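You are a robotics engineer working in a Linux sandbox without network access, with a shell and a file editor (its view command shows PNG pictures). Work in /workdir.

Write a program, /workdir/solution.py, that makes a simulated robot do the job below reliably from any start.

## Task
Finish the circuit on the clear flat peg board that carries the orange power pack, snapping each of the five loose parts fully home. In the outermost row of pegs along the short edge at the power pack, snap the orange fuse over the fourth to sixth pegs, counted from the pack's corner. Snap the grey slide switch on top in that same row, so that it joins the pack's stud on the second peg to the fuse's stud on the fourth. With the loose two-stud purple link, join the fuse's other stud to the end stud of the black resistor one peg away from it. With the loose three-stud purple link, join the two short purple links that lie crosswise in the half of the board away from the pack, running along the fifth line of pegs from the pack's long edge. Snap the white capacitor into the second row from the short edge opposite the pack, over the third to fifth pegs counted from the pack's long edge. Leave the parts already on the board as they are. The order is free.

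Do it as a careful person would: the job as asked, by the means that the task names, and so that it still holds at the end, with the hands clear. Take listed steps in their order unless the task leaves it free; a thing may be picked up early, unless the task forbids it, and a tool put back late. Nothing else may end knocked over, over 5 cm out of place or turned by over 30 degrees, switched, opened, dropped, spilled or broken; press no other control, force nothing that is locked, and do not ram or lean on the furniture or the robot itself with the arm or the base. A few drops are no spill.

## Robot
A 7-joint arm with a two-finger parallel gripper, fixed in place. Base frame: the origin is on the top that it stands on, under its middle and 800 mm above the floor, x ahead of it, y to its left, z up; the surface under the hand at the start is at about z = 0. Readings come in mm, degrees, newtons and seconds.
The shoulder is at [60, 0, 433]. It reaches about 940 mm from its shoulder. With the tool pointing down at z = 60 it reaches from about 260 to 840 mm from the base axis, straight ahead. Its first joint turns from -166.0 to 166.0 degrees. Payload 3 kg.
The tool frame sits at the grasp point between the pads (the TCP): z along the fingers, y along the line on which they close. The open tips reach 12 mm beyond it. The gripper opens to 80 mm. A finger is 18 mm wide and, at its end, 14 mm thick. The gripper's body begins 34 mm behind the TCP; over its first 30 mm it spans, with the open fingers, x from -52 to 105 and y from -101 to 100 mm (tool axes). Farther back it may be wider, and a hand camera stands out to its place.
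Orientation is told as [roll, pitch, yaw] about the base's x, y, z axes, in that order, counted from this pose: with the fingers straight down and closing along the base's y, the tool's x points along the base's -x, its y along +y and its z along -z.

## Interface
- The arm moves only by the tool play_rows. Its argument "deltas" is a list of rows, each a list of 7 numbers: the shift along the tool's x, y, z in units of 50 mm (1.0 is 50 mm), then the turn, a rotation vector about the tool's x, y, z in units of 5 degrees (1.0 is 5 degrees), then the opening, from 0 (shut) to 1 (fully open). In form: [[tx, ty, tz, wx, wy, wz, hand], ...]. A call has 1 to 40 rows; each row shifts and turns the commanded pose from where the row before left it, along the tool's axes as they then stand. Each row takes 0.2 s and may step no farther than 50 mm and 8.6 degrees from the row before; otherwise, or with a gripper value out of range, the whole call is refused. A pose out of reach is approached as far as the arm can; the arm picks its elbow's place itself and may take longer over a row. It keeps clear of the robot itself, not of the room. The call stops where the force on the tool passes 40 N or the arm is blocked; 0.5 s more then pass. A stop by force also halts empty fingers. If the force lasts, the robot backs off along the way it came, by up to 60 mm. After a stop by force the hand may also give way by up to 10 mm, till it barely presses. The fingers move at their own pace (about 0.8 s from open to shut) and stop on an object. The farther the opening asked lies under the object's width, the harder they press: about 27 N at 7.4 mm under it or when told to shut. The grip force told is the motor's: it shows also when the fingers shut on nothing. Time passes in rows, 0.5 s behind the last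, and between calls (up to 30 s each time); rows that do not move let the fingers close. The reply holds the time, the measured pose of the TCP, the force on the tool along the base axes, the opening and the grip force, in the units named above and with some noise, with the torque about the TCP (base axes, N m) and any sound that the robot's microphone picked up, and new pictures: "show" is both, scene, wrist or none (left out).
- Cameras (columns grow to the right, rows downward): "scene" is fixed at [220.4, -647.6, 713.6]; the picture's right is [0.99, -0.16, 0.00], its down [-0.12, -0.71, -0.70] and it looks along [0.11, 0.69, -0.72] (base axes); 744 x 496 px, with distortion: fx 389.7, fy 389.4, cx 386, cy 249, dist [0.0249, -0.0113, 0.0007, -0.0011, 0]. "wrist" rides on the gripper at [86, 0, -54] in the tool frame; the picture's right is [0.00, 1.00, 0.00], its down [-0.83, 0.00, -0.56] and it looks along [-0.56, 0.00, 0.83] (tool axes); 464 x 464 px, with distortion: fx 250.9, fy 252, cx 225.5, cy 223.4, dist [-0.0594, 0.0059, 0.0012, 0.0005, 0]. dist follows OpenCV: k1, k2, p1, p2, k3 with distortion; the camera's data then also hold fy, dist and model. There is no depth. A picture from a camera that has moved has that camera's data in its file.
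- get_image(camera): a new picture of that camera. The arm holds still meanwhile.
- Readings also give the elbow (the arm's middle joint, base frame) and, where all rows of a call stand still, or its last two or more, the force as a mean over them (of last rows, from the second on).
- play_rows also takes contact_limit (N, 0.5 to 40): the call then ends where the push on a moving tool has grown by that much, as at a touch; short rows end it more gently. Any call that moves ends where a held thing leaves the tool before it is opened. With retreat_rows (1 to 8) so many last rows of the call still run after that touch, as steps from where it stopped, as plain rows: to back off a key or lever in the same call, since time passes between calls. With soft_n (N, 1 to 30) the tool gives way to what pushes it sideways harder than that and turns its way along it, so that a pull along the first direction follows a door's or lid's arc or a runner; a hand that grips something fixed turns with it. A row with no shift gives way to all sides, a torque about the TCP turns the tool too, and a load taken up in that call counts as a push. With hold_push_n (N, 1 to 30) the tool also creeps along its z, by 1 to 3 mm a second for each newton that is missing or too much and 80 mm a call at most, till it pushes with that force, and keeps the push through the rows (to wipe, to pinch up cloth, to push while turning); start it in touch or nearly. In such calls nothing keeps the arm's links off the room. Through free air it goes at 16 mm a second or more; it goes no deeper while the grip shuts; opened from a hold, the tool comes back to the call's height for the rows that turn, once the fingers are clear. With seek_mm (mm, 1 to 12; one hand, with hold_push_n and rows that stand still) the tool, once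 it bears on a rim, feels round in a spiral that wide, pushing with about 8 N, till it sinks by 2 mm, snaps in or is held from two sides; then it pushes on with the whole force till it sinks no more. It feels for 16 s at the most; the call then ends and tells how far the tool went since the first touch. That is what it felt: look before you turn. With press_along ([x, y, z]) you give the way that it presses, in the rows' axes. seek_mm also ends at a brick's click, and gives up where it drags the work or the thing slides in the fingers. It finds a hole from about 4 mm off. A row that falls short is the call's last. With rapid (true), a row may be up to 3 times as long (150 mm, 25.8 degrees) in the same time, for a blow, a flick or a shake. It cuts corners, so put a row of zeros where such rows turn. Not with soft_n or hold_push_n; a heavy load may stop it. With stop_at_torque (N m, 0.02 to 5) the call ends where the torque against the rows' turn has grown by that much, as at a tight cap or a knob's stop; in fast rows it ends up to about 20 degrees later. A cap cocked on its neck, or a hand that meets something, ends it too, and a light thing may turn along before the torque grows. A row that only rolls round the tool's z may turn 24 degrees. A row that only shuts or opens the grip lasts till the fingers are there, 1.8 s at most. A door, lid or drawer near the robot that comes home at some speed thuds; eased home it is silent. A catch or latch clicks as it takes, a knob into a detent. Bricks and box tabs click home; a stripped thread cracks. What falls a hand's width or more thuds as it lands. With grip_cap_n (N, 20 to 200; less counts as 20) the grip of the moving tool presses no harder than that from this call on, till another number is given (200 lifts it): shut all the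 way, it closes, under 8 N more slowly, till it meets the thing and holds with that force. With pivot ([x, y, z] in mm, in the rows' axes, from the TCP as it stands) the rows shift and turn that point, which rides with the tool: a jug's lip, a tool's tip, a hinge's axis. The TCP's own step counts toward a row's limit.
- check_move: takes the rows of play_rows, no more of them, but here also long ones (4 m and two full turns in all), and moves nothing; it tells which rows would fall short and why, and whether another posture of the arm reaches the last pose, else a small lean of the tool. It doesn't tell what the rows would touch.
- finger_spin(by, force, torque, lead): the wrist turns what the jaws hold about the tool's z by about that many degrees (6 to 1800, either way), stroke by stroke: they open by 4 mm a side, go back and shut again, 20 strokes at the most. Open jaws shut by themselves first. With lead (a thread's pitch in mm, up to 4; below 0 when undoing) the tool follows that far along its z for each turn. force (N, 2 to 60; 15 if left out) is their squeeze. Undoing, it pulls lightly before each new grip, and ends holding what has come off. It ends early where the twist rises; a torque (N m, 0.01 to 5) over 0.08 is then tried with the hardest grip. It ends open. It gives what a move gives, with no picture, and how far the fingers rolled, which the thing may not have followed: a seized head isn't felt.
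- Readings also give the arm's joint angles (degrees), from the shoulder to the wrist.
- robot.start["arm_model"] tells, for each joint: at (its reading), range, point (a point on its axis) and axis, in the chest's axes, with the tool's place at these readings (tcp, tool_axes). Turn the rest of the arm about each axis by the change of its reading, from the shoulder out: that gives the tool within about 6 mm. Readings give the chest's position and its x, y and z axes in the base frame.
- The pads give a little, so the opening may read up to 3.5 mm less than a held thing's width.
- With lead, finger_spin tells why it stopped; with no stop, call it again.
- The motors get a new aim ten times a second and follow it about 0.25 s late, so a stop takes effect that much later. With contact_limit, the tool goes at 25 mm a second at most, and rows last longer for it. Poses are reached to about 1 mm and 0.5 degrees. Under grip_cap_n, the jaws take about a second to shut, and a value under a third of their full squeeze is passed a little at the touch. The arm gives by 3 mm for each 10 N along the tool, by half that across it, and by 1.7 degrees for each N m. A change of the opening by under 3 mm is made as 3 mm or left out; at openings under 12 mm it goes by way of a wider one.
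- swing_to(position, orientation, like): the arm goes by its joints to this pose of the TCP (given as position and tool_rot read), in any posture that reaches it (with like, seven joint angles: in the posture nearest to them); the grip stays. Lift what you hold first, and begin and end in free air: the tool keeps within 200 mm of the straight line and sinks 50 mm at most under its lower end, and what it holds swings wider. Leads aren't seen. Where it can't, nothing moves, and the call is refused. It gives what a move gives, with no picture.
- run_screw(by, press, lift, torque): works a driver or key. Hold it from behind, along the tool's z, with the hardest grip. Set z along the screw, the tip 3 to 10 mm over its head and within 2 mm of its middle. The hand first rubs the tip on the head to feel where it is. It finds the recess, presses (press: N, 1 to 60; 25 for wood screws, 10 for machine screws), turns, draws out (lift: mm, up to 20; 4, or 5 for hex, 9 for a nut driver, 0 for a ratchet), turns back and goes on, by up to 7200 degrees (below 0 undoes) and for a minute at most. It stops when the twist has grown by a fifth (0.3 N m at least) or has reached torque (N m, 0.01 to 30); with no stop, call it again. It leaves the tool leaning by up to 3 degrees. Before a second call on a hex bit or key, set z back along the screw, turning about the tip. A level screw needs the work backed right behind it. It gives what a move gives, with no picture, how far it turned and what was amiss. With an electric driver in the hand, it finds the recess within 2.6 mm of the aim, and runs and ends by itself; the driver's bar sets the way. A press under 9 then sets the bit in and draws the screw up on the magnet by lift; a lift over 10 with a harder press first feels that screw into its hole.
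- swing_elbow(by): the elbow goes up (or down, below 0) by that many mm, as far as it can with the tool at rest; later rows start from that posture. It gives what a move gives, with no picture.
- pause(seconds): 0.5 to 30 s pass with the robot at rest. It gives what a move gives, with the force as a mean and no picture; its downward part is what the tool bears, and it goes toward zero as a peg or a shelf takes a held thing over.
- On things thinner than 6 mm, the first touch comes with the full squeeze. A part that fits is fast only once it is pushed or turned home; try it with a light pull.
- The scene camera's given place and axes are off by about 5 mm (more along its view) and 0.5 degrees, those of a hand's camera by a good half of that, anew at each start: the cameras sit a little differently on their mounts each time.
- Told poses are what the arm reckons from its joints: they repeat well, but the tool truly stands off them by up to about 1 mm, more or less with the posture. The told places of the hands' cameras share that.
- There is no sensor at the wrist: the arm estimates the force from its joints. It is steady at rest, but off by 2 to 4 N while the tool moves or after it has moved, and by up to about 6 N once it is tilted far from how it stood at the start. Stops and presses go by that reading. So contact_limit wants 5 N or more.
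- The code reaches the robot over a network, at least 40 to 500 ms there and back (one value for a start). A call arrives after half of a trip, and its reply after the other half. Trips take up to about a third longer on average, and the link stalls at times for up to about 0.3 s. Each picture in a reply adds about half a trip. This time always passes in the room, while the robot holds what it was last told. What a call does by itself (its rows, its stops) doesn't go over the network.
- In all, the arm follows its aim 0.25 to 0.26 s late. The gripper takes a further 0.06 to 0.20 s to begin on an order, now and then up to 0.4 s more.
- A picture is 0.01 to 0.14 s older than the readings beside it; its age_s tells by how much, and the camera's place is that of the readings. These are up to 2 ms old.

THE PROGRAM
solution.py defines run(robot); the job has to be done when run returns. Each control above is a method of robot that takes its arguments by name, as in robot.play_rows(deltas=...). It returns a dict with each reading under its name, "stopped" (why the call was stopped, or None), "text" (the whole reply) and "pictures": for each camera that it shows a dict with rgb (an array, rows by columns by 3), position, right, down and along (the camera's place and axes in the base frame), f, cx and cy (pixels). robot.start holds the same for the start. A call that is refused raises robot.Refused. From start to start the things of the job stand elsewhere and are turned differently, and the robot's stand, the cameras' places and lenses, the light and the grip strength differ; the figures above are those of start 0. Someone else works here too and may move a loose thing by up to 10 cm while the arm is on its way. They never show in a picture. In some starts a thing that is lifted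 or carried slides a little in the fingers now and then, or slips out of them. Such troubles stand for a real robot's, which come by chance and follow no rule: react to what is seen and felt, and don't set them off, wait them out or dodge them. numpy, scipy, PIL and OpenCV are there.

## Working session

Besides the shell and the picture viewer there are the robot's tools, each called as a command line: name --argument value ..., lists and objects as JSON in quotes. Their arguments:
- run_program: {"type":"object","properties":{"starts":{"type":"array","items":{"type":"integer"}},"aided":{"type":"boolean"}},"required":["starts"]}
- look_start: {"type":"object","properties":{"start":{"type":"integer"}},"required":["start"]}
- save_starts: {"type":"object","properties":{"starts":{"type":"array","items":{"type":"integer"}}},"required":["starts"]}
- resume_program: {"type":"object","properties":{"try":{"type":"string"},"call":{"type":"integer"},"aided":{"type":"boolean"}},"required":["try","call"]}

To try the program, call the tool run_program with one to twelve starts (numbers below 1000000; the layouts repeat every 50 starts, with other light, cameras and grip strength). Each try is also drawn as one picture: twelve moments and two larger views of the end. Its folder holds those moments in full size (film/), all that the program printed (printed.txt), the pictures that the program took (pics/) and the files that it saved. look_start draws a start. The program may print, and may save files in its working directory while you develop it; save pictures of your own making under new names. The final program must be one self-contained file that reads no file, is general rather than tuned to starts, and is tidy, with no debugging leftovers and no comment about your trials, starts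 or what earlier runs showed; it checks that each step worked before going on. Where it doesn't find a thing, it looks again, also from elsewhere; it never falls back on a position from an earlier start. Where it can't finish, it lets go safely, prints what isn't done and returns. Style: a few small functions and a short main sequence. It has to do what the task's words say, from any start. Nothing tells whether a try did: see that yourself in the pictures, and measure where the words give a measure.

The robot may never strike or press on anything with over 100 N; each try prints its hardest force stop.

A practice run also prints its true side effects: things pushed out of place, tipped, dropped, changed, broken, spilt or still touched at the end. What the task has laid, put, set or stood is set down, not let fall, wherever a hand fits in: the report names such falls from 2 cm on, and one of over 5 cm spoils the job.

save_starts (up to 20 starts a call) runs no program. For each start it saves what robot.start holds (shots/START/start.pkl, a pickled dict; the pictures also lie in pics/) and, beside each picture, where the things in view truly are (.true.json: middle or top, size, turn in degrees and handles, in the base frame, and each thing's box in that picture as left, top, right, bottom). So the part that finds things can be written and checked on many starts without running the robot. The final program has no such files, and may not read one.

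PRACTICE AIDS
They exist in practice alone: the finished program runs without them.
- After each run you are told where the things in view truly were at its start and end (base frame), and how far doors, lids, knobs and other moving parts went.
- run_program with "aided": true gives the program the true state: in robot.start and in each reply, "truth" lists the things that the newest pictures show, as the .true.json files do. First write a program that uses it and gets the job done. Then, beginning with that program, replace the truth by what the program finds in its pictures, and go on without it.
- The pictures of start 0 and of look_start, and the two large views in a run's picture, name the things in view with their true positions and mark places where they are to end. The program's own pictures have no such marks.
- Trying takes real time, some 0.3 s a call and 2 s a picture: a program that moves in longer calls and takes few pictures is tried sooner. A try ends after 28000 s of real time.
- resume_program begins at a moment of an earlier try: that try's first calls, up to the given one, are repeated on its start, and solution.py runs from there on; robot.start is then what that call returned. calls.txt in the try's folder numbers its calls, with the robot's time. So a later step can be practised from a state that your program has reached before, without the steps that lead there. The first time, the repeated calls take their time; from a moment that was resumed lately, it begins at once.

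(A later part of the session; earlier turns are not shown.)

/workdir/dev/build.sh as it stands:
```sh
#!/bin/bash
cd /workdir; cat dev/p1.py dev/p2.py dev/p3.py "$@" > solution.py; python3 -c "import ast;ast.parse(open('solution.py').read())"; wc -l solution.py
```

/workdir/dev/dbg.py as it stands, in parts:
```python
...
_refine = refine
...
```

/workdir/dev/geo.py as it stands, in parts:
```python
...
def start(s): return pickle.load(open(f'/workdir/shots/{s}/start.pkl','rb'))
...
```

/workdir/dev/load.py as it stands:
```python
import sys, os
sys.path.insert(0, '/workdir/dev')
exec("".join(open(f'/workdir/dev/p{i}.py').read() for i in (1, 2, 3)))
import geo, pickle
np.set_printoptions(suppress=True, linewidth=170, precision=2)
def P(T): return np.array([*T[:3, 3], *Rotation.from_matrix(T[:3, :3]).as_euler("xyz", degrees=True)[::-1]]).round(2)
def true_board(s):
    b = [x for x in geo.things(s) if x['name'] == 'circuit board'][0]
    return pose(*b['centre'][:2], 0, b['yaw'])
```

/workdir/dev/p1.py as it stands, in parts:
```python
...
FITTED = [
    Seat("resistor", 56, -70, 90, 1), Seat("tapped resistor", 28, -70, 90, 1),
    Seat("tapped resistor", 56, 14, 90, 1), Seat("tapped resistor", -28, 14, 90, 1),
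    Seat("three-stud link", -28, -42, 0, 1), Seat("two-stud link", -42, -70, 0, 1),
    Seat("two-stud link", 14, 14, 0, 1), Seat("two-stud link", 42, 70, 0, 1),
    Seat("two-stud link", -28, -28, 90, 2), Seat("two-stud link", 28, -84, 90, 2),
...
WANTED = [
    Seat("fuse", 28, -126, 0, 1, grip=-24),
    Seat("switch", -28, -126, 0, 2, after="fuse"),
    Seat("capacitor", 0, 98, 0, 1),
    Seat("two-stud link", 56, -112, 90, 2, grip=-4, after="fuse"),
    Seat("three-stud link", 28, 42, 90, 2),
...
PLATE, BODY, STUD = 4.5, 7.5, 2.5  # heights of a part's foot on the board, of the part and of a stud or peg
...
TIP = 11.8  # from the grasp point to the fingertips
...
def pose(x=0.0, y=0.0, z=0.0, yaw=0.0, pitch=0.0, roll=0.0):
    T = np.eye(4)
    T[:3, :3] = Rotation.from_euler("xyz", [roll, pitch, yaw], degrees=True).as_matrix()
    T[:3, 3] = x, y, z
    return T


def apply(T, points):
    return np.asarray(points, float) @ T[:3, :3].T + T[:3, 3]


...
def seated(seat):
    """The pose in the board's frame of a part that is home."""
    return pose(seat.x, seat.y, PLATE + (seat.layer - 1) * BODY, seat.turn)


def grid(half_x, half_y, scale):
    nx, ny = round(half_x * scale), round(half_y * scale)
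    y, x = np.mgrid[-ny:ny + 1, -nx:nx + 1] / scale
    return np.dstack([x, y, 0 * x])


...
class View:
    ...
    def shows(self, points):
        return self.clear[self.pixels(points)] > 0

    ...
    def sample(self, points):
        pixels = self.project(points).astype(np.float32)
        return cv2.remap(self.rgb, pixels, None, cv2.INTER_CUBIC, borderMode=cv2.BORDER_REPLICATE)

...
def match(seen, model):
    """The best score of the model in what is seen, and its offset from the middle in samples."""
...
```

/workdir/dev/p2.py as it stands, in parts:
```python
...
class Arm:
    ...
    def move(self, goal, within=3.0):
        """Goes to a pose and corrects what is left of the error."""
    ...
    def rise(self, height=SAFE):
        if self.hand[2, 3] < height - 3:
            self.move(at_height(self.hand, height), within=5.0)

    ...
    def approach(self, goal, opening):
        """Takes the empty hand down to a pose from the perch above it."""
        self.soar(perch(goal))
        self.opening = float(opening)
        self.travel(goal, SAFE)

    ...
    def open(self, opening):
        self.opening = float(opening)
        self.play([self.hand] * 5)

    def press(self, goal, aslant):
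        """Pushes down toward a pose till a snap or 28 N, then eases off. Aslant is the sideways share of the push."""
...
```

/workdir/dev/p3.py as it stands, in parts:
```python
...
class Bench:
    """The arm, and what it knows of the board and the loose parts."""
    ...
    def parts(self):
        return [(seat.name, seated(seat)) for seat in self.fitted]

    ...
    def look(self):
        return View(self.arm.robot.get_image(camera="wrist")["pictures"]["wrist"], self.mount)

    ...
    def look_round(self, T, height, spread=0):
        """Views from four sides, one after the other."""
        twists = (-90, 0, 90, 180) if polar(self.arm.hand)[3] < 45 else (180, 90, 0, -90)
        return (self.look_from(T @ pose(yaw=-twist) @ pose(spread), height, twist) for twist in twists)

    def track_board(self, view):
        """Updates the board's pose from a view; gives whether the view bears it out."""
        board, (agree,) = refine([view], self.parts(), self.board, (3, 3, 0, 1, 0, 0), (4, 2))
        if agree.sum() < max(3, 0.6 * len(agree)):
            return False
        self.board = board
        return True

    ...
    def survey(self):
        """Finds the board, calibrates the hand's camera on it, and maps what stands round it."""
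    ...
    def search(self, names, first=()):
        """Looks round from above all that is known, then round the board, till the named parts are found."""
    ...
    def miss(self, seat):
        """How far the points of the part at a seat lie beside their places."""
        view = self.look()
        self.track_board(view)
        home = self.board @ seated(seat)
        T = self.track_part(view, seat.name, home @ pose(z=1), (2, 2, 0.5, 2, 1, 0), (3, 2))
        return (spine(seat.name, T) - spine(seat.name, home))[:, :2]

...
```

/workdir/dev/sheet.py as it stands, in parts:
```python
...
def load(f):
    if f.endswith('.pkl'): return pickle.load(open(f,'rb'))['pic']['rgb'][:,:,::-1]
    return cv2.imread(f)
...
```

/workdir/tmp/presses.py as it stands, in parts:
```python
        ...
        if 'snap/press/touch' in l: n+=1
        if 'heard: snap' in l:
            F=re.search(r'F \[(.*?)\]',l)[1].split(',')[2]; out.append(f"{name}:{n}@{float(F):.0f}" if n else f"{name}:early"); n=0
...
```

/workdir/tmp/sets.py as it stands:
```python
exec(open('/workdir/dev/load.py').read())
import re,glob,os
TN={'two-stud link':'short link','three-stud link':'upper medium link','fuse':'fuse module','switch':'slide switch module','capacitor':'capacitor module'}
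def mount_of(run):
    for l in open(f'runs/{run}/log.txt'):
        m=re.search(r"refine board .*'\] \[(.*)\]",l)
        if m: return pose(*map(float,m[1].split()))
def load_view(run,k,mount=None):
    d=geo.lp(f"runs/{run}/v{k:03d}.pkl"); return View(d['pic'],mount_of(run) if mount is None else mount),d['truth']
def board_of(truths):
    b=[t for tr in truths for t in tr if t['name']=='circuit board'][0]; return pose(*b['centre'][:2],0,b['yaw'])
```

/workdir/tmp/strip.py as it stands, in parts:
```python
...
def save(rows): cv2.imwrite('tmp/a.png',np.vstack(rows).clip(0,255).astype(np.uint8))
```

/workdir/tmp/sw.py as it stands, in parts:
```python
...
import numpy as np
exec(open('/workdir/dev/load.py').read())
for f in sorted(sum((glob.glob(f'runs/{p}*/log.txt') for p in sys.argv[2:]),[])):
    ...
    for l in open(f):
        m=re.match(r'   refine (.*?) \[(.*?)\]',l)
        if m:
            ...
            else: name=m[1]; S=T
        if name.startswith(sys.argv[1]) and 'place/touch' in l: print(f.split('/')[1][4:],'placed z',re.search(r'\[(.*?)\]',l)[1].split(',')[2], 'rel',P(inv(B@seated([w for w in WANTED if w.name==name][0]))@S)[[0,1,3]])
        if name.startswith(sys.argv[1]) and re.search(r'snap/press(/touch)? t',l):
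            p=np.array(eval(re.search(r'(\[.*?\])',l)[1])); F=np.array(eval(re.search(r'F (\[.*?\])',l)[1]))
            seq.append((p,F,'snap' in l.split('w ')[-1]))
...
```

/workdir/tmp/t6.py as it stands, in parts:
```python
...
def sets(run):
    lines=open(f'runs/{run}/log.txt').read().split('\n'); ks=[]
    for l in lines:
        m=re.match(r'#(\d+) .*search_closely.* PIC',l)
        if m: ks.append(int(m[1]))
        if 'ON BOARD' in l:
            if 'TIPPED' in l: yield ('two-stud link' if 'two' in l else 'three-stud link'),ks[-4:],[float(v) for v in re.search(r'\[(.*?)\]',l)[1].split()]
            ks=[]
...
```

```bash
cd /workdir; cat > tmp/sw2.py <<'E'
import glob,re,sys
import numpy as np
exec(open('/workdir/dev/load.py').read())
rows=[]
for f in sorted(glob.glob('runs/0[2-9]*/log.txt')):
    name='?'; seq=[]; B=None; first={}; rest=None; fm=None
    for l in open(f):
        m=re.match(r'   refine (.*?) \[(.*?)\]',l)
        if m:
            T=pose(*map(float,m[2].split()))
            if m[1]=='board': B=T
            else: name=m[1]; S=T
        if 'place/touch' in l: first[name]=True
        if re.search(r'snap/move t',l): rest=np.array(eval(re.search(r'F (\[.*?\])',l)[1]))
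        if re.search(r'snap/press(/touch)? t',l):
            p,r=[np.array(eval(x)) for x in re.findall(r'(\[.*?\])',l)[:2]]; F=np.array(eval(re.search(r'F (\[.*?\])',l)[1]))
            seq.append((p,F,'heard: snap' in l,r,'pop' in l))
        elif seq:
            if first.pop(name0,False) and len(seq)>3:
                z=np.array([s[0][2] for s in seq[:-1]]); k=int(np.argmin(np.diff(z)))+1
                R=H0[:3,:3].T; miss=P(inv(H0)@S0)
                hand=pose(*seq[k-1][0],*seq[k-1][3][::-1]); rel=P(inv(H0)@hand)
                side=abs(rel[3])>90
                if name0=='fuse': fm=miss
                rows.append((f.split('/')[1],name0,any(s[2] for s in seq),any(s[4] for s in seq),miss[[0,1,3]],(R@(seq[k-1][1]-rest)).round(1),(R@(seq[k][1]-rest)).round(1),(R@(seq[k][0]-seq[k-1][0])).round(1),rel[:2].round(1),(R@hand[:3,2]*57.3)[:2].round(1),int(side),fm[[0,1,3]] if fm is not None else None))
            seq=[]
        if not seq and B is not None and name in [w.name for w in WANTED]: H0=B@seated([w for w in WANTED if w.name==name][0]); S0=S; name0=name
pickle.dump(rows,open('tmp/sw2.pkl','wb'))
for n in [w.name for w in WANTED]:
    rs=[r for r in rows if r[1]==n]; print(n,len(rs),'first snap',sum(r[2] for r in rs),'pop',sum(r[3] for r in rs))
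for r in sorted([r for r in rows if r[1]=='switch'],key=lambda r:r[2]):
    print(r[0][:12].ljust(12),'OK ' if r[2] else '-- ','pop' if r[3] else '   ',*[re.sub(r'\s+',' ',str(np.round(x,1))) for x in r[4:] if x is not None])
E
python3 tmp/sw2.py
```

```text
fuse 34 first snap 34 pop 0
switch 36 first snap 22 pop 2
capacitor 33 first snap 33 pop 0
two-stud link 33 first snap 32 pop 1
three-stud link 29 first snap 29 pop 1
026_start5   --      [-0.2 0.2 -0. ] [-2.1 4.4 15.8] [-2.3 3.3 15.9] [-0.2 0.9 -1.3] [-0. -1.6] [0. 0.3] 0 [ 0.5 -0.3 0.4]
031_start13  --      [-0. -0.1 0. ] [-1.7 0.4 14.8] [-3.4 -1.8 16.8] [-0.6 -0.1 -1.6] [1. 0.9] [-0.2 0.1] 1 [ 0. -0.1 -0.2]
031_start9   --      [ 0.1 -0.3 -0.1] [-0.6 -0.4 10.6] [-2. -0.9 13.7] [-0.5 -0.1 -1.3] [0.5 0.1] [-0.3 -0.1] 1 [ 0.6 -0. -0.8]
033_start105 --      [-0.2 -0.3 -0.5] [-0.2 1. 14.2] [0. 1. 2.2] [-0.3 1.2 -1.2] [ 0.8 -0.8] [0. 0.2] 0 [ 0.2 -0.7 0.1]
033_start108 --      [-0.1 -0.2 -0. ] [ 0.3 1.2 12.6] [ 2.8 3.7 12.7] [ 0.2 0.4 -1.4] [-0.2 -0.3] [0.2 0.1] 1 [0.1 0.3 0.6]
033_start114 --      [-0.2 0.3 0.3] [-0.7 -0.7 15.2] [ 0.7 -1.2 15.9] [ 0.5 -0.8 -1. ] [-0.6 -0. ] [ 0.3 -0.3] 1 [ 0.4 0.2 -0.4]
045_start110 --      [-0.2 0.3 -0.1] [ 0.9 -0.1 14. ] [ 1. 0.4 14.5] [ 0.6 -0.6 -1.1] [-0.9 0.9] [ 0.2 -0.1] 1 [-0.2 0.2 -0.2]
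046_start51  --      [-0. 0.4 0. ] [ 0.1 2.2 14.2] [ 0.9 3.2 14.7] [ 0.5 0.4 -1.2] [-0.8 -1.4] [0.2 0.2] 1 [-0. -0.4 0.4]
046_start58  --      [ 0.2 -0.1 -0.9] [ 1.6 0.7 13. ] [ 2.9 2. 14.7] [-0.2 0. -1.5] [-0.6 -0.2] [-0.1 0. ] 1 [ 0.2 0.2 -0.1]
046_start9   --      [ 0.2 0.3 -0.1] [-1.4 1.1 16.6] [-1.3 0.1 16.5] [-1. -0.2 -1.2] [0.5 0.1] [-0.1 -0. ] 1 [ 0.4 0.1 -0.6]
055_start155 --      [-0. -0.6 1.1] [-0.2 -1.9 16. ] [-0.6 -0.8 16.3] [-0.4 0.6 -1.2] [ 0.6 -0.9] [0. 0.5] 0 [ 0. -0.6 0.6]
055_start156 --      [-0.1 -0.3 -0.1] [-0.1 1.3 14.4] [ 2.5 3.1 17.2] [ 0.1 0.4 -1.5] [-0.5 0. ] [0.2 0.6] 1 [0.3 0.1 0.4]
055_start157 --      [-0.4 -0.3 -0.1] [-2.9 1. 18.2] [-0.3 -0.1 19.1] [ 0.2 0.4 -1. ] [-0.2 -0.9] [0.2 0.1] 1 [-0. -0.6 -2.1]
055_start159 --      [ 0. -0.2 -0.2] [-1.8 -1.2 15.1] [-1.3 -1.9 17.1] [-0.4 -0.2 -1.2] [0.8 0.6] [-0.3 -0. ] 1 [ 0.3 0.2 -2.1]
026_start0   OK      [ 0. -0.1 -0.4] [ 0.9 -0. 11.8] [ 2.9 -0.5 15.9] [ 0.2 -0.5 -1. ] [-0.7 -0.4] [ 0.1 -0.1] 1 [-0.1 -0. -0. ]
026_start14  OK      [-0.3 0.1 -0.2] [-0.7 -2.1 13.2] [-0.4 -3.5 16.1] [-0.3 -0.5 -0.7] [-0. 0.9] [ 0.5 -0.2] 1 [ 0. 0.1 -0.2]
026_start7   OK  pop [ 0. -0.4 -0.3] [-0.7 1.1 16.4] [ 0.7 0.2 16.4] [ 0.1 0.6 -0.7] [-0.2 0.3] [0.1 0.4] 1 [-0.1 0. 0. ]
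031_start16  OK      [-0.3 -0.1 0.2] [ 1.9 0.4 16.7] [ 2. -0.4 3.3] [ 0.9 -0. -1.3] [-0.7 -0.5] [0.4 0. ] 1 [ 0.3 -0.3 0.2]
032_start13  OK      [-0.2 0.2 0. ] [-2.8 -0.6 12.3] [-2.6 -0.7 14.2] [-0.6 0.2 -0.9] [ 1.2 -0.5] [-0.6 -0. ] 1 [ 0.2 0.3 -2. ]
032_start16  OK      [0. 0.1 0.1] [ 2.6 1.4 14.9] [ 2.2 1.2 16.8] [ 0.7 0.1 -0.9] [-1.6 -0.4] [0.4 0.1] 1 [ 0.1 0.2 -0.3]
032_start9   OK      [ 0. -0.2 0. ] [-0.1 -1.6 12.7] [-2.9 -1.6 16.2] [-0.1 -0.1 -1.1] [ 0.3 -0.2] [-0.2 0. ] 1 [-0.2 -0. 0.4]
033_start100 OK      [-0.4 0.1 -0.2] [ 0.8 -0.1 15. ] [ 1.6 -0.9 14.7] [ 0.1 0.2 -0.9] [-0.2 -0.2] [ 0.3 -0.1] 1
033_start103 OK      [-0.4 -0.4 -0.2] [ 1.1 -1.1 17.7] [ 0.1 -2.4 18.3] [ 0.4 -0.3 -0.7] [-0.2 0.9] [0.5 0. ] 1 [0.1 0. 0.1]
033_start107 OK      [ 0.3 -0.1 0.1] [-0.5 0.9 12.5] [ 2. 1.7 13.6] [-0.1 0.3 -1.3] [-0.2 -0.2] [0.2 0.1] 1 [ 0.5 -0.1 -0.3]
045_start113 OK      [0.1 0.3 0.3] [-1.4 0.6 12.3] [-3.8 -0.2 15.9] [-0.5 0.1 -0.9] [0.2 0.5] [-0.3 0. ] 1 [-0.3 -0.1 -0.4]
045_start116 OK      [-0.3 -0.1 0.1] [ 0.8 0.7 13.4] [ 0.8 1. 15.9] [ 0.2 -0.1 -0.7] [-0.7 0.1] [0.5 0. ] 1 [-0.1 0.1 -0.3]
045_start9   OK      [-0. -0. -0.1] [-1.3 0. 12.6] [-3.1 -1.1 16.2] [-0.5 -0.1 -1. ] [ 1.7 -0.1] [0.2 0.1] 1 [ 0.4 -0.2 -0.2]
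046_start116 OK      [-0.1 -0.2 0.1] [ 2.3 -0.7 11.9] [ 2. 0.8 14.6] [ 0.2 0.4 -1.2] [-0.4 -0.4] [ 0.1 -0.1] 1 [ 0.3 0.1 -0.1]
046_start62  OK      [-0.2 -0.1 0.1] [-0.9 1.5 16.7] [-0.9 3. 18.6] [ 0. 0.2 -0.7] [ 0.3 -1. ] [0.2 0.2] 1 [ 0. -0.2 0.2]
046_start67  OK      [-0.3 -0.4 0.6] [ 0.7 -1. 16.7] [ 0.9 -3.5 10.9] [ 0.2 -0.2 -1.1] [ 0.1 -0.3] [-0. -0.2] 1 [ 0.4 -0.1 -0.2]
055_start150 OK      [-0.2 -0. -0.3] [ 0. -0.4 15.4] [ 0.8 -0.9 16.7] [ 0.4 -0.3 -0.7] [-0.4 -0.2] [ 0.4 -0.1] 1
055_start151 OK  pop [-0. 0.3 0.3] [ 1.9 4. 15.8] [ 2.6 5.6 17.2] [ 0.4 0.6 -0.7] [-0.2 -0.6] [0.2 0.3] 1 [ 0.3 -0.1 0.4]
055_start152 OK      [-0.3 0. -0.1] [-0.3 -0.9 17.3] [-0.3 -1.6 19.9] [ 0.1 -0.1 -1. ] [0.2 0.1] [ 0.2 -0.2] 1 [-0.1 0.3 2.9]
055_start153 OK      [-0.3 0.2 -0.3] [-0.7 0.6 12. ] [ 1.8 -2. 15. ] [-0.3 -0.3 -1. ] [0.2 0.7] [ 0.4 -0.2] 1 [ 0. 0.2 -0. ]
055_start154 OK      [-0.1 0.1 -0.2] [ 1.1 1.6 10.6] [ 2.4 2. 13.1] [ 0.2 0.4 -0.8] [-0.4 -0.7] [0.4 0.1] 1 [ 0.2 -0.4 0.4]
055_start158 OK      [0. 0.3 0.3] [ 2.8 4.3 17.4] [ 1.8 1.8 17.2] [ 0.3 0.6 -0.9] [-0.8 -1. ] [0.2 0.1] 1 [ 0.1 -0.1 1.1]
```

```bash
cd /workdir; python3 dev/L.py 055_start159 243 254 | grep -E "press|refine two"; cat > dev/x7.py <<'E'

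# ---- development: presses each part again and listens
def measure(b, seats, tag):
    home = b.board @ seated(WANTED[0])
    views = list(b.look_round(home, 110, spread=30))
    b.board, _ = _refine(views, b.parts(), b.board, (2, 2, 0, 1, 0, 0), (3, 2))
    for s in seats:
        home = b.board @ seated(s)
        T, ag = _refine(views, [(s.name, pose())], home, (3, 3, 3, 3, 3, 0), (3, 2))
        print(tag, s.name, P(inv(home) @ T), [int(a.sum()) for a in ag])
def _run(robot):
    b = Bench(robot); b.search = lambda *a: None
    b.arm.rise(150); b.survey(); arm = b.arm
    seats = [WANTED[0], WANTED[1], WANTED[3], FITTED[0], FITTED[1], FITTED[9], FITTED[10]]
    measure(b, seats, "before")
    for seat in [WANTED[0], WANTED[1], WANTED[3], WANTED[2], FITTED[9], FITTED[10]]:
        side = b.side(seat, b.board)
        top = b.board @ seated(seat) @ pose(0, 0, BODY + TIP, yaw=side)
        arm.approach(pose(z=20) @ top, 13 if seat.name == "switch" else 0)
        arm.move(pose(z=10) @ top, 0.7)
        arm.press(pose(z=-3) @ top, np.zeros(2))
        print(seat[:3], "latched", arm.latched)
    measure(b, seats, "after")
E
dev/build.sh dev/dbg.py dev/x7.py
```

```text
 refine two-stud link [ 424.09 -400.88 12.89 38.69 -0.37 0. ] [3/3] 
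#247 snap/press/touch t360.6 [423.5 -402.1 31.3] [0.0 0.0 -140.3] F [-0.2 -1.3 0.5] w 0.0 31.1 TOUCH11 
#248 snap/press t361.5 [423.6 -402.2 31.3] [0.0 0.0 -140.3] F [-0.4 -0.5 2.5] w 0.0 31.3 
#249 snap/press t362.5 [423.5 -402.3 31.2] [0.1 0.1 -140.3] F [1.3 -0.1 6.7] w 0.0 31.2 
#250 snap/press t363.4 [423.5 -402.3 31.2] [0.1 0.1 -140.3] F [0.8 1.2 9.3] w 0.0 31.4 
#251 snap/press t364.4 [423.5 -402.4 31.1] [0.2 0.1 -140.3] F [-0.5 2.6 14.5] w 0.0 30.8 heard: snap
#252 snap/press t365.5 [423.6 -401.2 45.7] [0.0 0.0 -140.3] F [-1.1 -0.9 0.1] w 0.0 31.1 
1239 solution.py
```

resume_program --try "runs/055_start159" --call 313 --aided true

```text
start 159: the program ran to its end; ended at 664 s after 140 calls; force stops 0; side effects: none; picture: runs/056_start159/film.png
truly, at the start (base frame, mm): circuit board middle [474.0, -287.0, 4.0], turned -51.0 degrees; capacitor module middle [560.0, 170.0, 6.0], turned -90.0 degrees; fuse module middle [480.0, 170.0, 5.0], turned -90.0 degrees; short link middle [803.0, -12.0, 110.0], turned -90.0 degrees; short link middle [803.0, -40.0, 110.0], turned -90.0 degrees; slide switch module middle [400.0, 170.0, 5.0], turned -90.0 degrees; medium link middle [781.0, 72.0, 43.0], turned -90.0 degrees; red led module middle [815.0, -68.0, 150.0], turned -90.0 degrees; short link middle [270.0, 70.0, 5.0], turned -90.0 degrees; upper medium link middle [270.0, -50.0, 5.0], turned -90.0 degrees; tapped resistor middle [467.0, -257.0, 10.0], turned -51.0 degrees; short link middle [555.0, -276.0, 10.0], turned -51.0 degrees; short link middle [494.0, -289.0, 10.0], turned -51.0 degrees; short link middle [435.0, -283.0, 17.0], turned -51.0 degrees
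truly, at the end (base frame, mm): circuit board middle [475.0, -287.0, 4.0], turned -50.0 degrees; main switch middle [358.0, -344.0, 24.0], slid to 0.0 (shut 0.0, open 6.0); slide switch module middle [360.0, -346.0, 17.0], turned -49.0 degrees; fuse module middle [396.0, -389.0, 10.0], turned -52.0 degrees; short link middle [429.0, -363.0, 17.0], turned -50.0 degrees; short link middle [425.0, -402.0, 17.0], turned 129.0 degrees; lead middle [330.0, -284.0, 43.0]; jack plug middle [365.0, -275.0, 35.0], turned -50.0 degrees; tapped resistor middle [439.0, -354.0, 10.0], turned -50.0 degrees; short link middle [395.0, -300.0, 10.0], turned -50.0 degrees; power pack middle [355.0, -297.0, 16.0], turned -50.0 degrees; resistor module middle [457.0, -375.0, 10.0], turned -50.0 degrees; lower medium link middle [425.0, -293.0, 10.0], turned -50.0 degrees; short link middle [436.0, -284.0, 17.0], turned -50.0 degrees; short link middle [490.0, -348.0, 17.0], turned -50.0 degrees; short link middle [495.0, -289.0, 10.0], turned -50.0 degrees
truly, parts that move: main switch slides from 0 (shut) to 6 (open) mm: -0 at the start, -0 to -0 on the way, 0 at the end
before fuse [-1.48 -0.11 -0.8  -0.2  -1.16  0.  ] [2, 1, 0, 1]
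before switch [-0.03 -0.23 -0.04  1.02  0.26  0.  ] [4, 3, 1, 4]
before two-stud link [-0.23  0.03 -0.2  -0.45  0.12 -0.  ] [3, 3, 3, 3]
before resistor [ 0.12  0.25  0.64 -1.    3.69  0.  ] [2, 0, 1, 2]
before tapped resistor [ 0.06  0.01 -0.04 -0.01 -0.01  0.  ] [3, 0, 3, 3]
before two-stud link [-0.02 -0.02  0.08  0.04 -0.14 -0.  ] [3, 1, 3, 3]
before two-stud link [ 0.04 -0.09  0.   -0.04 -0.17  0.  ] [3, 0, 3, 3]
('fuse', 28, -126) latched 1
('switch', -28, -126) latched 0
('two-stud link', 56, -112) latched 1
('capacitor', 0, 98) latched 1
('two-stud link', 28, -84) latched 1
('two-stud link', 56, -28) latched 1
after fuse [-1.42  0.22  0.47 -0.39 -0.49  0.  ] [1, 0, 0, 2]
after switch [-0.14 -0.32 -0.39  1.13  0.37 -0.  ] [4, 2, 4, 4]
after two-stud link [-0.1   0.   -0.01 -0.53  0.   -0.  ] [3, 3, 3, 3]
after resistor [ 0.02 -0.01  0.02 -0.13  0.36  0.  ] [2, 2, 0, 2]
after tapped resistor [ 0.05 -0.01 -0.04 -0.02  0.03  0.  ] [3, 3, 0, 3]
after two-stud link [-0.08 -0.02  0.11 -0.07  0.02  0.  ] [3, 3, 1, 3]
after two-stud link [ 0.02 -0.07  0.    0.06 -0.07  0.  ] [3, 3, 0, 3]
```

```bash
cd /workdir; grep heard runs/056_start159/log.txt | sed -E 's/ +/ /g' | cut -c1-140; python3 dev/L.py 055_start159 52 76; 
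```

```text
#43 _run/press t534.4 [395.7, -389.2, 25.7] [-0.2, 0.1, 130.0] F [-3.8, 0.5, 16.5] w 0.0 30.6 heard: snap
#53 _run/press/touch t547.2 [358.9, -345.7, 31.2] [0.2, -0.1, 129.9] F [0.0, 0.3, 1.1] w 12.9 0.1 stopped in row 13: the force on the tool c
#73 _run/press t575.5 [423.8, -401.6, 31.2] [0.1, 0.0, -139.7] F [-1.8, 3.2, 15.9] w 0.0 30.8 heard: snap
#52 place/carry/travel/move t105.5 [377.7 -368.4 44.5] [0.2 -0.2 128.6] F [-0.2 -0.6 0.3] w 21.1 39.8 
 refine board [ 474.18 -287.76 0. -51.5 0. 0. ] [7/7] 
 refine fuse [ 391.71 -386.91 29.94 -50.97 0.89 -0.2 ] [3/4] 
#54 place/move t106.8 [379.2 -369.3 25.6] [0.2 0.9 128.5] F [0.8 -1.1 0.2] w 21.1 40.0 
 refine board [ 473.95 -287.51 0. -51.48 0. 0. ] [7/7] 
 refine fuse [ 393.2 -387.56 11.46 -51.06 0.01 -0.21] [3/4] 
#56 place/move t108.2 [378.5 -369.9 23.4] [-0.4 0.9 128.0] F [1.0 -1.2 0.4] w 21.1 39.7 
#57 place/move t109.1 [379.5 -369.3 22.2] [0.1 0.9 128.0] F [0.3 -0.5 -0.1] w 21.1 39.8 
#58 place/move t110.1 [378.4 -370.2 22.1] [0.1 0.9 128.0] F [0.1 -0.8 0.0] w 21.1 39.5 
#59 place/move t111.0 [379.3 -369.3 23.1] [0.2 0.9 128.0] F [0.3 -1.2 0.2] w 21.1 40.2 
#60 place/touch t113.0 [379.0 -370.0 19.1] [-0.3 0.8 128.0] F [0.6 0.3 4.9] w 21.1 40.2 
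#61 place/release/open t115.6 [379.0 -369.9 19.3] [-0.4 0.8 128.0] F [0.6 -0.9 0.7] w 26.2 0.0 
#62 place/release/move t116.5 [379.2 -369.4 42.0] [-0.4 0.8 128.0] F [-0.2 -0.9 0.1] w 26.2 0.0 
 refine board [ 474.89 -287.47 0. -51.32 0. 0. ] [7/7] 
 refine fuse [ 394.33 -388.16 5.5 -53.41 0.35 0. ] [4/4] 
#64 snap/open t118.6 [379.1 -369.4 41.9] [-0.4 0.8 128.0] F [-0.4 -0.9 0.1] w 0.0 29.9 
#65 snap/move t119.5 [393.9 -387.5 43.8] [0.1 -0.1 128.9] F [1.7 0.4 0.9] w 0.0 29.8 
#66 snap/move t120.5 [394.0 -388.8 31.6] [0.2 0.0 128.4] F [0.6 -1.0 -0.2] w 0.0 30.4 
#67 snap/move t121.5 [394.0 -388.1 31.8] [-0.3 0.0 128.9] F [1.0 -1.9 0.1] w 0.0 29.7 
#68 snap/press/touch t123.6 [393.8 -388.2 27.1] [-0.3 0.0 128.9] F [1.7 -1.3 1.0] w 0.0 30.0 TOUCH8 
#69 snap/press t124.5 [394.3 -388.2 27.1] [-0.3 0.1 128.9] F [-0.3 -1.8 3.5] w 0.0 29.6 
#70 snap/press t125.5 [394.3 -388.3 27.0] [-0.3 0.2 128.9] F [0.1 -1.2 7.7] w 0.0 30.0 
#71 snap/press t126.4 [394.3 -388.3 26.9] [-0.3 0.2 128.9] F [-0.2 -0.3 10.2] w 0.0 30.0 
#72 snap/press t127.4 [394.3 -388.4 26.8] [-0.3 0.3 128.9] F [0.1 -0.7 14.3] w 0.0 29.9 
#73 snap/press t128.3 [394.3 -388.5 26.7] [-0.4 0.3 129.0] F [1.0 1.0 16.8] w 0.0 29.7 
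#74 snap/press t129.3 [393.8 -388.5 25.7] [-0.3 0.4 128.9] F [0.2 -1.5 18.8] w 0.0 29.7 heard: snap
#75 snap/press t130.6 [393.6 -387.9 42.6] [-0.3 0.0 128.9] F [-0.4 -1.7 -0.9] w 0.0 30.4 
```

```bash
cd /workdir; python3 - <<'E'
import pickle,numpy as np,re
rows=pickle.load(open('tmp/sw2.pkl','rb'))
for n in ('fuse','capacitor','two-stud link','three-stud link'):
    rs=[r for r in rows if r[1]==n]
    m=np.array([r[4] for r in rs]); print(n,'miss mean',m.mean(0).round(2),'sd',m.std(0).round(2),'max',abs(m).max(0).round(1), 'lat move sd',np.array([r[7] for r in rs]).std(0).round(2),'latF sd',np.array([r[5] for r in rs]).std(0).round(1))
E
grep -n "fuse" runs/055_start157/log.txt | head; python3 dev/L.py 055_start157 40 62
```

```text
fuse miss mean [ 0.13 -0.05 -0.06] sd [0.22 0.26 0.87] max [0.6 0.7 2.9] lat move sd [0.35 0.34 0.18] latF sd [1.9 1.5 2. ]
capacitor miss mean [-0.17  0.06  0.05] sd [0.25 0.24 0.63] max [0.5 0.6 1.8] lat move sd [0.31 0.34 0.21] latF sd [1.5 1.7 2.4]
two-stud link miss mean [-0.32  0.07  0.15] sd [0.28 0.21 0.51] max [1.  0.4 2. ] lat move sd [0.35 0.33 0.18] latF sd [1.6 1.3 1.9]
three-stud link miss mean [-0.23  0.06 -0.02] sd [0.27 0.23 0.58] max [0.7 0.4 2. ] lat move sd [0.27 0.36 0.15] latF sd [1.2 1.2 1.5]
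30:   seen fuse [(1.66, [480.0, 320.0, 0.0, 90.0])]
38:   seen fuse [(1.5, [480.0, 320.0, 0.0, 90.0])]
39:   PICK fuse (-24, 180, 0, 0, 0) trouble 0.0
44:   refine fuse [479.68 320.09   0.09 -89.9    0.     0.  ] d [ 0.02 -0.66  0.09  0.1   0.    0.  ] ['4/4'] 
47:   refine fuse [479.81 320.13   0.15 -90.03   0.     0.  ] d [-0.04  0.13  0.15 -0.12  0.    0.  ] ['4/4'] 
55:   refine fuse [ 478.02 -106.75   29.44   64.16    1.03    0.1 ] d [-1.34 -0.38  0.18 -0.75  0.93  0.  ] ['4/4'] 
59:   refine fuse [ 477.89 -105.21   11.77   64.47   -0.08    0.11] d [ 0.55  0.13 -0.15  0.11  0.1   0.  ] ['4/4'] 
66:   refine fuse [ 477.98 -106.16    5.58   62.4     0.61    0.  ] d [-0.04 -0.58  0.08 -2.1   0.61  0.  ] ['4/4'] 
#40 place/carry/travel/move t95.7 [468.1 -127.1 43.0] [-0.1 -0.1 -115.1] F [-1.5 0.5 -0.6] w 21.4 32.0 
 refine board [352.02 -76.5 0. 64.4 0. 0. ] [7/7] 
 refine fuse [ 478.02 -106.75 29.44 64.16 1.03 0.1 ] [4/4] 
#42 place/move t97.7 [467.8 -126.4 25.0] [-0.1 1.1 -114.9] F [0.1 -0.2 -1.5] w 21.4 31.7 
 refine board [352.03 -76.62 0. 64.35 0. 0. ] [7/7] 
 refine fuse [ 477.89 -105.21 11.77 64.47 -0.08 0.11] [4/4] 
#44 place/move t99.7 [468.1 -127.3 21.5] [-0.1 1.1 -114.9] F [0.3 0.3 -1.9] w 21.4 32.4 
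#45 place/touch t101.7 [467.7 -127.4 19.3] [0.1 1.0 -115.3] F [0.4 -1.7 -0.4] w 21.4 31.6 TOUCH6 
#46 place/release/open t103.9 [467.6 -127.3 19.5] [0.0 1.0 -115.3] F [0.3 -1.6 -1.8] w 26.4 0.0 
#47 place/release/move t105.2 [466.9 -127.1 43.7] [0.1 1.0 -115.3] F [-0.9 -0.5 -1.3] w 26.4 0.0 
 refine board [351.7 -76.9 0. 64.5 0. 0. ] [7/7] 
 refine fuse [ 477.98 -106.16 5.58 62.4 0.61 0. ] [4/4] 
#49 snap/open t108.4 [466.9 -127.2 43.7] [0.1 1.0 -115.3] F [-0.7 -0.4 -1.3] w 0.0 22.6 
#50 snap/move t109.6 [477.4 -105.6 44.4] [0.1 -0.2 -115.3] F [-2.1 0.5 0.8] w 0.0 22.0 
#51 snap/move t110.9 [478.0 -105.6 31.4] [-0.2 0.1 -115.9] F [0.4 -0.5 -0.2] w 0.0 22.6 
#52 snap/move t112.1 [477.1 -106.1 31.3] [0.2 -0.2 -115.4] F [0.7 -0.1 -1.0] w 0.0 22.6 
#53 snap/press/touch t114.2 [477.7 -106.5 27.5] [0.2 -0.2 -115.4] F [0.1 0.4 -0.9] w 0.0 22.8 TOUCH7 
#54 snap/press t115.4 [477.7 -106.5 27.1] [0.2 -0.2 -115.4] F [-1.3 0.9 4.2] w 0.0 22.2 
#55 snap/press t116.6 [477.5 -106.6 27.1] [0.2 0.2 -115.3] F [0.2 -0.3 6.5] w 0.0 22.6 
#56 snap/press t117.9 [477.4 -106.5 27.0] [0.2 0.2 -115.3] F [-0.3 -0.1 9.1] w 0.0 22.7 
#57 snap/press t119.1 [477.3 -106.2 26.9] [0.3 0.2 -115.3] F [0.3 0.6 14.2] w 0.0 22.7 
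#58 snap/press t120.3 [477.0 -105.9 26.0] [0.3 0.2 -115.3] F [0.6 -0.8 14.2] w 0.0 22.3 heard: snap
#59 snap/press t121.9 [477.6 -106.2 41.5] [-0.1 0.2 -115.3] F [1.4 -1.3 -1.6] w 0.0 21.9 
```

```bash
cd /workdir; grep "#53 " runs/056_start159/log.txt | cut -c100-400; python3 - <<'E'
exec(open('/workdir/tmp/sets.py').read())
for r in ('055_start157','055_start159','055_start152'): print(r,list(P(mount_of(r))))
E
grep -n "place/\|refine fuse\|refine board" runs/055_start152/log.txt | sed -E 's/ +/ /g' | cut -c1-130 | sed -n '3,18p'
cat > dev/x7.py <<'E'

# ---- development: watches the fuse at its release
def _run(robot):
    b = Bench(robot); arm = b.arm; seat = WANTED[0]
    b.mount = pose(*MOUNT); b.board = pose(*BOARD0); arm.opening = 0
    def see(tag):
        view = b.look(); b.track_board(view); home = b.board @ seated(seat)
        T, (ag,) = _refine([view], [("fuse", pose())], home @ pose(z=1), (2, 2, 0.5, 2, 1, 0), (3, 2))
        print(tag, P(inv(home) @ T), ag.sum(), "board", P(b.board)[[0, 1, 3]], "hand", P(inv(home) @ arm.hand), arm.force)
    see("held")
    arm.open(26); see("open")
    arm.open(0); see("shut")
    arm.open(26); see("open")
    arm.move(pose(z=25) @ arm.hand); see("up")
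E
```

```text
topped in row 13: the force on the tool changed by as much as was asked; the commanded pose now lie heard: pop
055_start157 [np.float64(-0.07), np.float64(-1.36), np.float64(-4.61), np.float64(-0.24), np.float64(0.14), np.float64(-0.09)]
055_start159 [np.float64(-0.95), np.float64(-1.26), np.float64(-2.12), np.float64(-0.09), np.float64(-0.28), np.float64(-0.44)]
055_start152 [np.float64(1.73), np.float64(0.41), np.float64(-5.11), np.float64(0.53), np.float64(0.08), np.float64(-0.15)]
40: refine fuse [480.24 269.38 -0.07 -89.93 0. 0. ] d [-0.35 -0.09 -0.07 0.07 0. 0. ] ['4/4'] 
43: refine fuse [480.17 269.32 0.12 -90.09 0. 0. ] d [ 0.06 -0.07 0.12 -0.16 0. 0. ] ['4/4'] 
49:#37 place/carry/travel/move t78.3 [486.4, 21.5, 86.6] [-0.2, 0.0, 70.6] F [-0.7, 0.7, 1.9] w 21.6 29.9 
50:#38 place/carry/travel/move t79.5 [488.1, 21.7, 44.1] [-0.2, 0.0, 70.6] F [-0.4, -0.6, 1.1] w 21.6 29.9 
51:#39 persist/fit/place/look PIC wrist
52: refine board [ 607.34 -17.11 0. -109.54 0. 0. ] d [0.17 0.02 0. 0. 0. 0. ] ['6/6'] 
53: refine fuse [ 480. -1.04 29.92 -109.07 0.57 0.2 ] d [ 0.14 -0.13 0.02 0.33 0.57 -0. ] ['4/4'] 
54:#40 persist/fit/place/move t81.0 [487.1, 21.5, 25.6] [0.0, 0.7, 70.1] F [-2.1, -2.2, 1.0] w 21.6 29.8 
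55:#41 persist/fit/place/look PIC wrist
56: refine board [ 607.94 -17.13 0. -109.79 0. 0. ] d [-0.18 0.57 0. -0.25 0. 0. ] ['6/6'] 
57: refine fuse [ 479.47 -0.92 11.72 -109.58 0.19 -0. ] d [-0.63 0.6 0.01 -0.01 0.32 -0. ] ['4/4'] 
58:#42 persist/fit/place/move t82.5 [487.3, 21.6, 22.4] [0.0, 0.7, 69.6] F [-1.0, -1.4, 1.0] w 21.6 30.0 
59:#43 persist/fit/place/touch t84.5 [488.4, 21.5, 19.2] [0.0, 0.6, 69.6] F [-1.0, -0.6, 3.5] w 21.6 30.4 stopped in row 7: the fo
60:#44 fit/place/release/open t86.3 [487.9, 21.2, 19.1] [0.2, 1.1, 70.1] F [-0.3, -0.1, 1.3] w 26.5 0.0 mean force: [-0.37, -0.12,
61:#45 fit/place/release/move t87.4 [487.4, 21.3, 44.0] [0.1, 1.1, 70.1] F [0.9, -0.2, 1.5] w 26.6 0.0 
63: refine board [ 609.36 -17.45 0. -109.41 0. 0. ] d [-0.18 1.45 0. 0.38 0. 0. ] ['7/7'] 
```

```bash
cd /workdir; cat >> dev/x7.py <<'E'
_cases = {467: ([-0.07,-1.36,-4.61,-0.24,0.14,-0.09],[352.03,-76.62,0,64.35]), 379: ([-0.95,-1.26,-2.12,-0.09,-0.28,-0.44],[473.95,-287.51,0,-51.48]), 488: ([1.73,0.41,-5.11,0.53,0.08,-0.15],[607.94,-17.13,0,-109.79])}
_run0 = _run
def _run(robot):
    global MOUNT, BOARD0
    MOUNT, BOARD0 = _cases[min(_cases, key=lambda k: abs(k - robot.start["position"][0]))]
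    _run0(robot)
E
dev/build.sh dev/dbg.py dev/x7.py; sed -n '43,47p' runs/055_start157/calls.txt
```

```text
1236 solution.py
43 98.0 s get_image
44 99.7 s play_rows
45 101.7 s play_rows
46 103.9 s play_rows
47 105.2 s play_rows
```

resume_program --try "runs/055_start157" --call 45 --aided true

```text
start 157: the program ran to its end; ended at 112 s after 9 calls; force stops 0; side effects: none; picture: runs/057_start157/film.png
truly, at the start (base frame, mm): circuit board middle [352.0, -77.0, 4.0], turned 65.0 degrees; short link middle [440.0, -88.0, 17.0], turned 65.0 degrees; short link middle [401.0, -38.0, 17.0], turned 65.0 degrees; resistor module middle [439.0, -56.0, 10.0], turned 65.0 degrees; tapped resistor middle [427.0, -82.0, 10.0], turned 65.0 degrees; tapped resistor middle [363.0, -20.0, 10.0], turned 65.0 degrees; short link middle [365.0, -114.0, 17.0], turned 65.0 degrees; short link middle [345.0, -58.0, 10.0], turned 65.0 degrees; lower medium link middle [378.0, -120.0, 10.0], turned 65.0 degrees; jack plug middle [387.0, -183.0, 35.0], turned 65.0 degrees; short link middle [397.0, -145.0, 10.0], turned 65.0 degrees; lead middle [410.0, -210.0, 43.0]; tapped resistor middle [327.0, -96.0, 10.0], turned 65.0 degrees; power pack middle [411.0, -182.0, 16.0], turned 65.0 degrees; short link middle [307.0, -9.0, 10.0], turned 65.0 degrees; red led module middle [815.0, 82.0, 150.0], turned -90.0 degrees
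truly, at the end (base frame, mm): circuit board middle [350.0, -76.0, 4.0], turned 65.0 degrees; fuse module middle [476.0, -104.0, 11.0], turned 67.0 degrees; short link middle [437.0, -87.0, 17.0], turned 65.0 degrees; tapped resistor middle [425.0, -81.0, 10.0], turned 65.0 degrees; short link middle [395.0, -144.0, 10.0], turned 65.0 degrees; resistor module middle [437.0, -55.0, 10.0], turned 65.0 degrees; power pack middle [409.0, -181.0, 16.0], turned 65.0 degrees; lower medium link middle [376.0, -119.0, 10.0], turned 65.0 degrees; jack plug middle [385.0, -182.0, 35.0], turned 65.0 degrees; lead middle [408.0, -209.0, 43.0]; short link middle [363.0, -113.0, 17.0], turned 65.0 degrees; short link middle [399.0, -37.0, 17.0], turned 65.0 degrees; short link middle [343.0, -57.0, 10.0], turned 65.0 degrees; tapped resistor middle [325.0, -95.0, 10.0], turned 65.0 degrees; tapped resistor middle [361.0, -19.0, 10.0], turned 65.0 degrees; short link middle [304.0, -8.0, 10.0], turned 65.0 degrees
held [-0.44 -0.45  0.9   0.08 -0.18  0.  ] 2 board [351.75 -76.72  64.38] hand [ -23.6    -0.6    14.7  -179.68    1.      0.1 ] [ 0.4 -1.7 -0.4]
open [ 0.01 -0.91  0.86 -1.36 -0.18 -0.  ] 2 board [351.48 -76.47  64.36] hand [ -23.67   -0.73   14.8  -179.66    1.      0.  ] [ 0.  -1.4 -0.8]
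shut [-0.03  0.62  0.91 -0.71 -0.11 -0.  ] 2 board [351.41 -76.53  64.37] hand [ -23.52   -0.72   14.8  -179.67    1.      0.  ] [ 0.  -1.4 -1.6]
open [ 0.51  0.12  0.84  0.74 -0.11  0.  ] 2 board [349.37 -75.58  64.42] hand [ -23.59   -2.98   14.7  -179.72    1.      0.  ] [ 0.4 -1.4 -1.4]
up [ 0.48 -0.67  1.01  2.46  0.39  0.  ] 3 board [349.64 -75.71  64.49] hand [ -23.67   -2.64   39.1  -179.79    1.      0.  ] [ 1.5 -0.3 -1.4]
```

resume_program --try "runs/055_start159" --call 60 --aided true

```text
start 159: the program ran to its end; ended at 121 s after 9 calls; force stops 0; side effects: none; picture: runs/058_start159/film.png
truly, at the start (base frame, mm): circuit board middle [474.0, -287.0, 4.0], turned -51.0 degrees; capacitor module middle [560.0, 170.0, 6.0], turned -90.0 degrees; fuse module middle [480.0, 170.0, 5.0], turned -90.0 degrees; short link middle [803.0, -12.0, 110.0], turned -90.0 degrees; short link middle [803.0, -40.0, 110.0], turned -90.0 degrees; slide switch module middle [400.0, 170.0, 5.0], turned -90.0 degrees; medium link middle [781.0, 72.0, 43.0], turned -90.0 degrees; red led module middle [815.0, -68.0, 150.0], turned -90.0 degrees; short link middle [270.0, 70.0, 5.0], turned -90.0 degrees; upper medium link middle [270.0, -50.0, 5.0], turned -90.0 degrees; tapped resistor middle [467.0, -257.0, 10.0], turned -51.0 degrees; short link middle [555.0, -276.0, 10.0], turned -51.0 degrees; short link middle [494.0, -289.0, 10.0], turned -51.0 degrees; short link middle [435.0, -283.0, 17.0], turned -51.0 degrees
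truly, at the end (base frame, mm): circuit board middle [475.0, -287.0, 4.0], turned -51.0 degrees; fuse module middle [395.0, -388.0, 11.0], turned -50.0 degrees; short link middle [427.0, -362.0, 17.0], turned -51.0 degrees; tapped resistor middle [438.0, -353.0, 10.0], turned -51.0 degrees; short link middle [394.0, -299.0, 10.0], turned -51.0 degrees; resistor module middle [456.0, -375.0, 10.0], turned -51.0 degrees; power pack middle [355.0, -295.0, 16.0], turned -51.0 degrees; lower medium link middle [425.0, -292.0, 10.0], turned -51.0 degrees; jack plug middle [364.0, -273.0, 35.0], turned -51.0 degrees; lead middle [330.0, -282.0, 43.0]; short link middle [435.0, -283.0, 17.0], turned -51.0 degrees; short link middle [488.0, -348.0, 17.0], turned -51.0 degrees; short link middle [494.0, -289.0, 10.0], turned -51.0 degrees; tapped resistor middle [468.0, -257.0, 10.0], turned -51.0 degrees; tapped resistor middle [521.0, -322.0, 10.0], turned -51.0 degrees; short link middle [556.0, -276.0, 10.0], turned -51.0 degrees
held [ 0.14 -0.29  0.84 -0.36 -0.15  0.  ] 2 board [ 474.69 -287.78  -51.4 ] hand [-23.49  -0.16  14.5  179.4    0.8   -0.3 ] [0.6 0.3 4.9]
open [ 0.45  0.58  0.86  1.32 -0.1   0.  ] 2 board [ 475.6  -287.05  -51.37] hand [-23.66  -1.26  14.6  179.37   0.8   -0.4 ] [ 0.9 -0.3 -0.7]
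shut [-0.5  -0.31  0.88  0.33 -0.2   0.  ] 2 board [ 475.07 -287.65  -51.42] hand [-23.67  -0.47  14.7  179.42   0.8   -0.4 ] [ 0.8 -0.4  0. ]
open [ 0.27  0.46  0.85  0.68 -0.12  0.  ] 2 board [ 475.09 -287.72  -51.42] hand [-23.74  -0.44  14.7  179.42   0.8   -0.4 ] [ 0.7 -0.4 -0.2]
up [0.25 0.03 1.01 1.34 0.3  0.  ] 3 board [ 474.96 -287.37  -51.39] hand [-23.97  -0.4   37.6  179.39   0.8   -0.4 ] [ 1.4 -1.7  0.2]
```

resume_program --try "runs/055_start152" --call 43 --aided true

```text
start 152: the program ran to its end; ended at 94 s after 9 calls; force stops 0; side effects: none; picture: runs/059_start152/film.png
truly, at the start (base frame, mm): circuit board middle [608.0, -16.0, 4.0], turned -109.0 degrees; main switch middle [400.0, 273.0, 12.0], slid to 0.0 (shut 0.0, open 6.0); short link middle [270.0, 170.0, 5.0], turned -90.0 degrees; slide switch module middle [400.0, 270.0, 5.0], turned -90.0 degrees; fuse module middle [480.0, 270.0, 5.0], turned -90.0 degrees; upper medium link middle [270.0, 50.0, 5.0], turned -90.0 degrees
truly, at the end (base frame, mm): circuit board middle [609.0, -17.0, 4.0], turned -109.0 degrees; fuse module middle [481.0, -2.0, 11.0], turned -107.0 degrees; short link middle [521.0, -16.0, 17.0], turned -109.0 degrees; tapped resistor middle [534.0, -20.0, 10.0], turned -109.0 degrees; short link middle [557.0, 46.0, 10.0], turned -109.0 degrees; resistor module middle [525.0, -47.0, 10.0], turned -109.0 degrees; power pack middle [540.0, 81.0, 16.0], turned -109.0 degrees; lower medium link middle [579.0, 23.0, 10.0], turned -109.0 degrees; jack plug middle [563.0, 84.0, 35.0], turned -109.0 degrees; lead middle [538.0, 109.0, 43.0]; short link middle [592.0, 18.0, 17.0], turned -109.0 degrees; short link middle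 [564.0, -61.0, 17.0], turned -109.0 degrees; short link middle [618.0, -35.0, 10.0], turned -109.0 degrees; tapped resistor middle [632.0, 4.0, 10.0], turned -109.0 degrees; tapped resistor middle [604.0, -75.0, 10.0], turned -109.0 degrees; short link middle [661.0, -80.0, 10.0], turned -109.0 degrees
truly, parts that move: main switch slides from 0 (shut) to 6 (open) mm: 0 at the start, 0 to 0 on the way, 0 at the end
held [-0.24  0.6   0.88 -0.55 -0.15  0.  ] 2 board [ 607.44  -17.24 -109.61] hand [-24.72   0.79  14.8  179.21   0.6    0.  ] [-1.  -0.6  3.5]
open [ 0.15  0.59  0.86  1.96 -0.16  0.  ] 2 board [ 609.18  -17.67 -109.55] hand [-24.37  -1.3   14.7  179.65   1.1    0.2 ] [-1.2 -0.5  2.5]
shut [-0.25  0.61  0.88 -0.29 -0.15  0.  ] 2 board [ 607.56  -17.65 -109.82] hand [-24.29   0.25  14.7  179.92   1.1    0.1 ] [-0.5 -1.5  2.4]
open [-0.04  0.93  0.87  1.73 -0.17  0.  ] 2 board [ 609.11  -18.2  -109.73] hand [-24.49  -1.4   14.7  179.83   1.1    0.1 ] [-1.3 -1.4  0.6]
up [-0.18  0.35  0.92  2.9  -0.11  0.  ] 3 board [ 608.9   -17.93 -109.53] hand [-24.48  -1.25  39.5  179.63   1.1    0.1 ] [-1.  -1.   1.7]
```

```bash
cd /workdir; cat > tmp/t22.py <<'E'
exec(open('/workdir/tmp/sets.py').read())
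from PIL import Image
rows=[]
for run in ('055_start155','055_start156'):
    ks=[int(m[1]) for l in open(f'runs/{run}/log.txt') if (m:=re.match(r'#(\d+) .*survey.*PIC wrist',l))]
    l=[l for l in open(f'runs/{run}/log.txt') if re.search(r"refine board .*'\] \[",l)][0]; B=pose(*map(float,re.search(r'\[(.*?)\]',l)[1].split()))
    ks=[int(m[1]) for l in open(f'runs/{run}/log.txt') if (m:=re.match(r'#(\d+) .*PIC wrist',l))][1:9]
    vs=[load_view(run,k) for k in ks]
    print([x for x in vs[0][1] if x['name'] in('circuit board','power pack')])
    for c in ((-56,-126),(56,-98)):
        ims=[]
        for v,_ in vs:
            pts=apply(B@pose(*c,13),grid(14,14,7)); im=v.sample(pts).clip(0,255).astype(np.uint8).copy()
            if not v.shows(pts[98,98]): im//=3
            cv2.circle(im,(98,98),int(4.5*7),(0,255,0),1); ims.append(im)
        rows.append(np.hstack(ims))
Image.fromarray(np.vstack(rows)).save('tmp/a.png')
E
python3 tmp/t22.py
```

```text
[{'name': 'circuit board', 'centre': [537.0, 601.0, 4.0], 'size': [195.0, 279.0, 7.0], 'yaw': 113.0, 'tilt': 0, 'foot_top_z': [0.0, 7.0]}, {'name': 'power pack', 'centre': [655.0, 576.0, 16.0], 'size': [47.0, 77.0, 23.0], 'yaw': 113.0, 'tilt': 0, 'foot_top_z': [5.0, 28.0]}]
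[{'name': 'circuit board', 'centre': [585.0, 567.0, 4.0], 'size': [195.0, 279.0, 7.0], 'yaw': 174.0, 'tilt': 0, 'foot_top_z': [0.0, 7.0]}, {'name': 'power pack', 'centre': [665.0, 658.0, 16.0], 'size': [47.0, 77.0, 23.0], 'yaw': 174.0, 'tilt': 0, 'foot_top_z': [5.0, 28.0]}]
```

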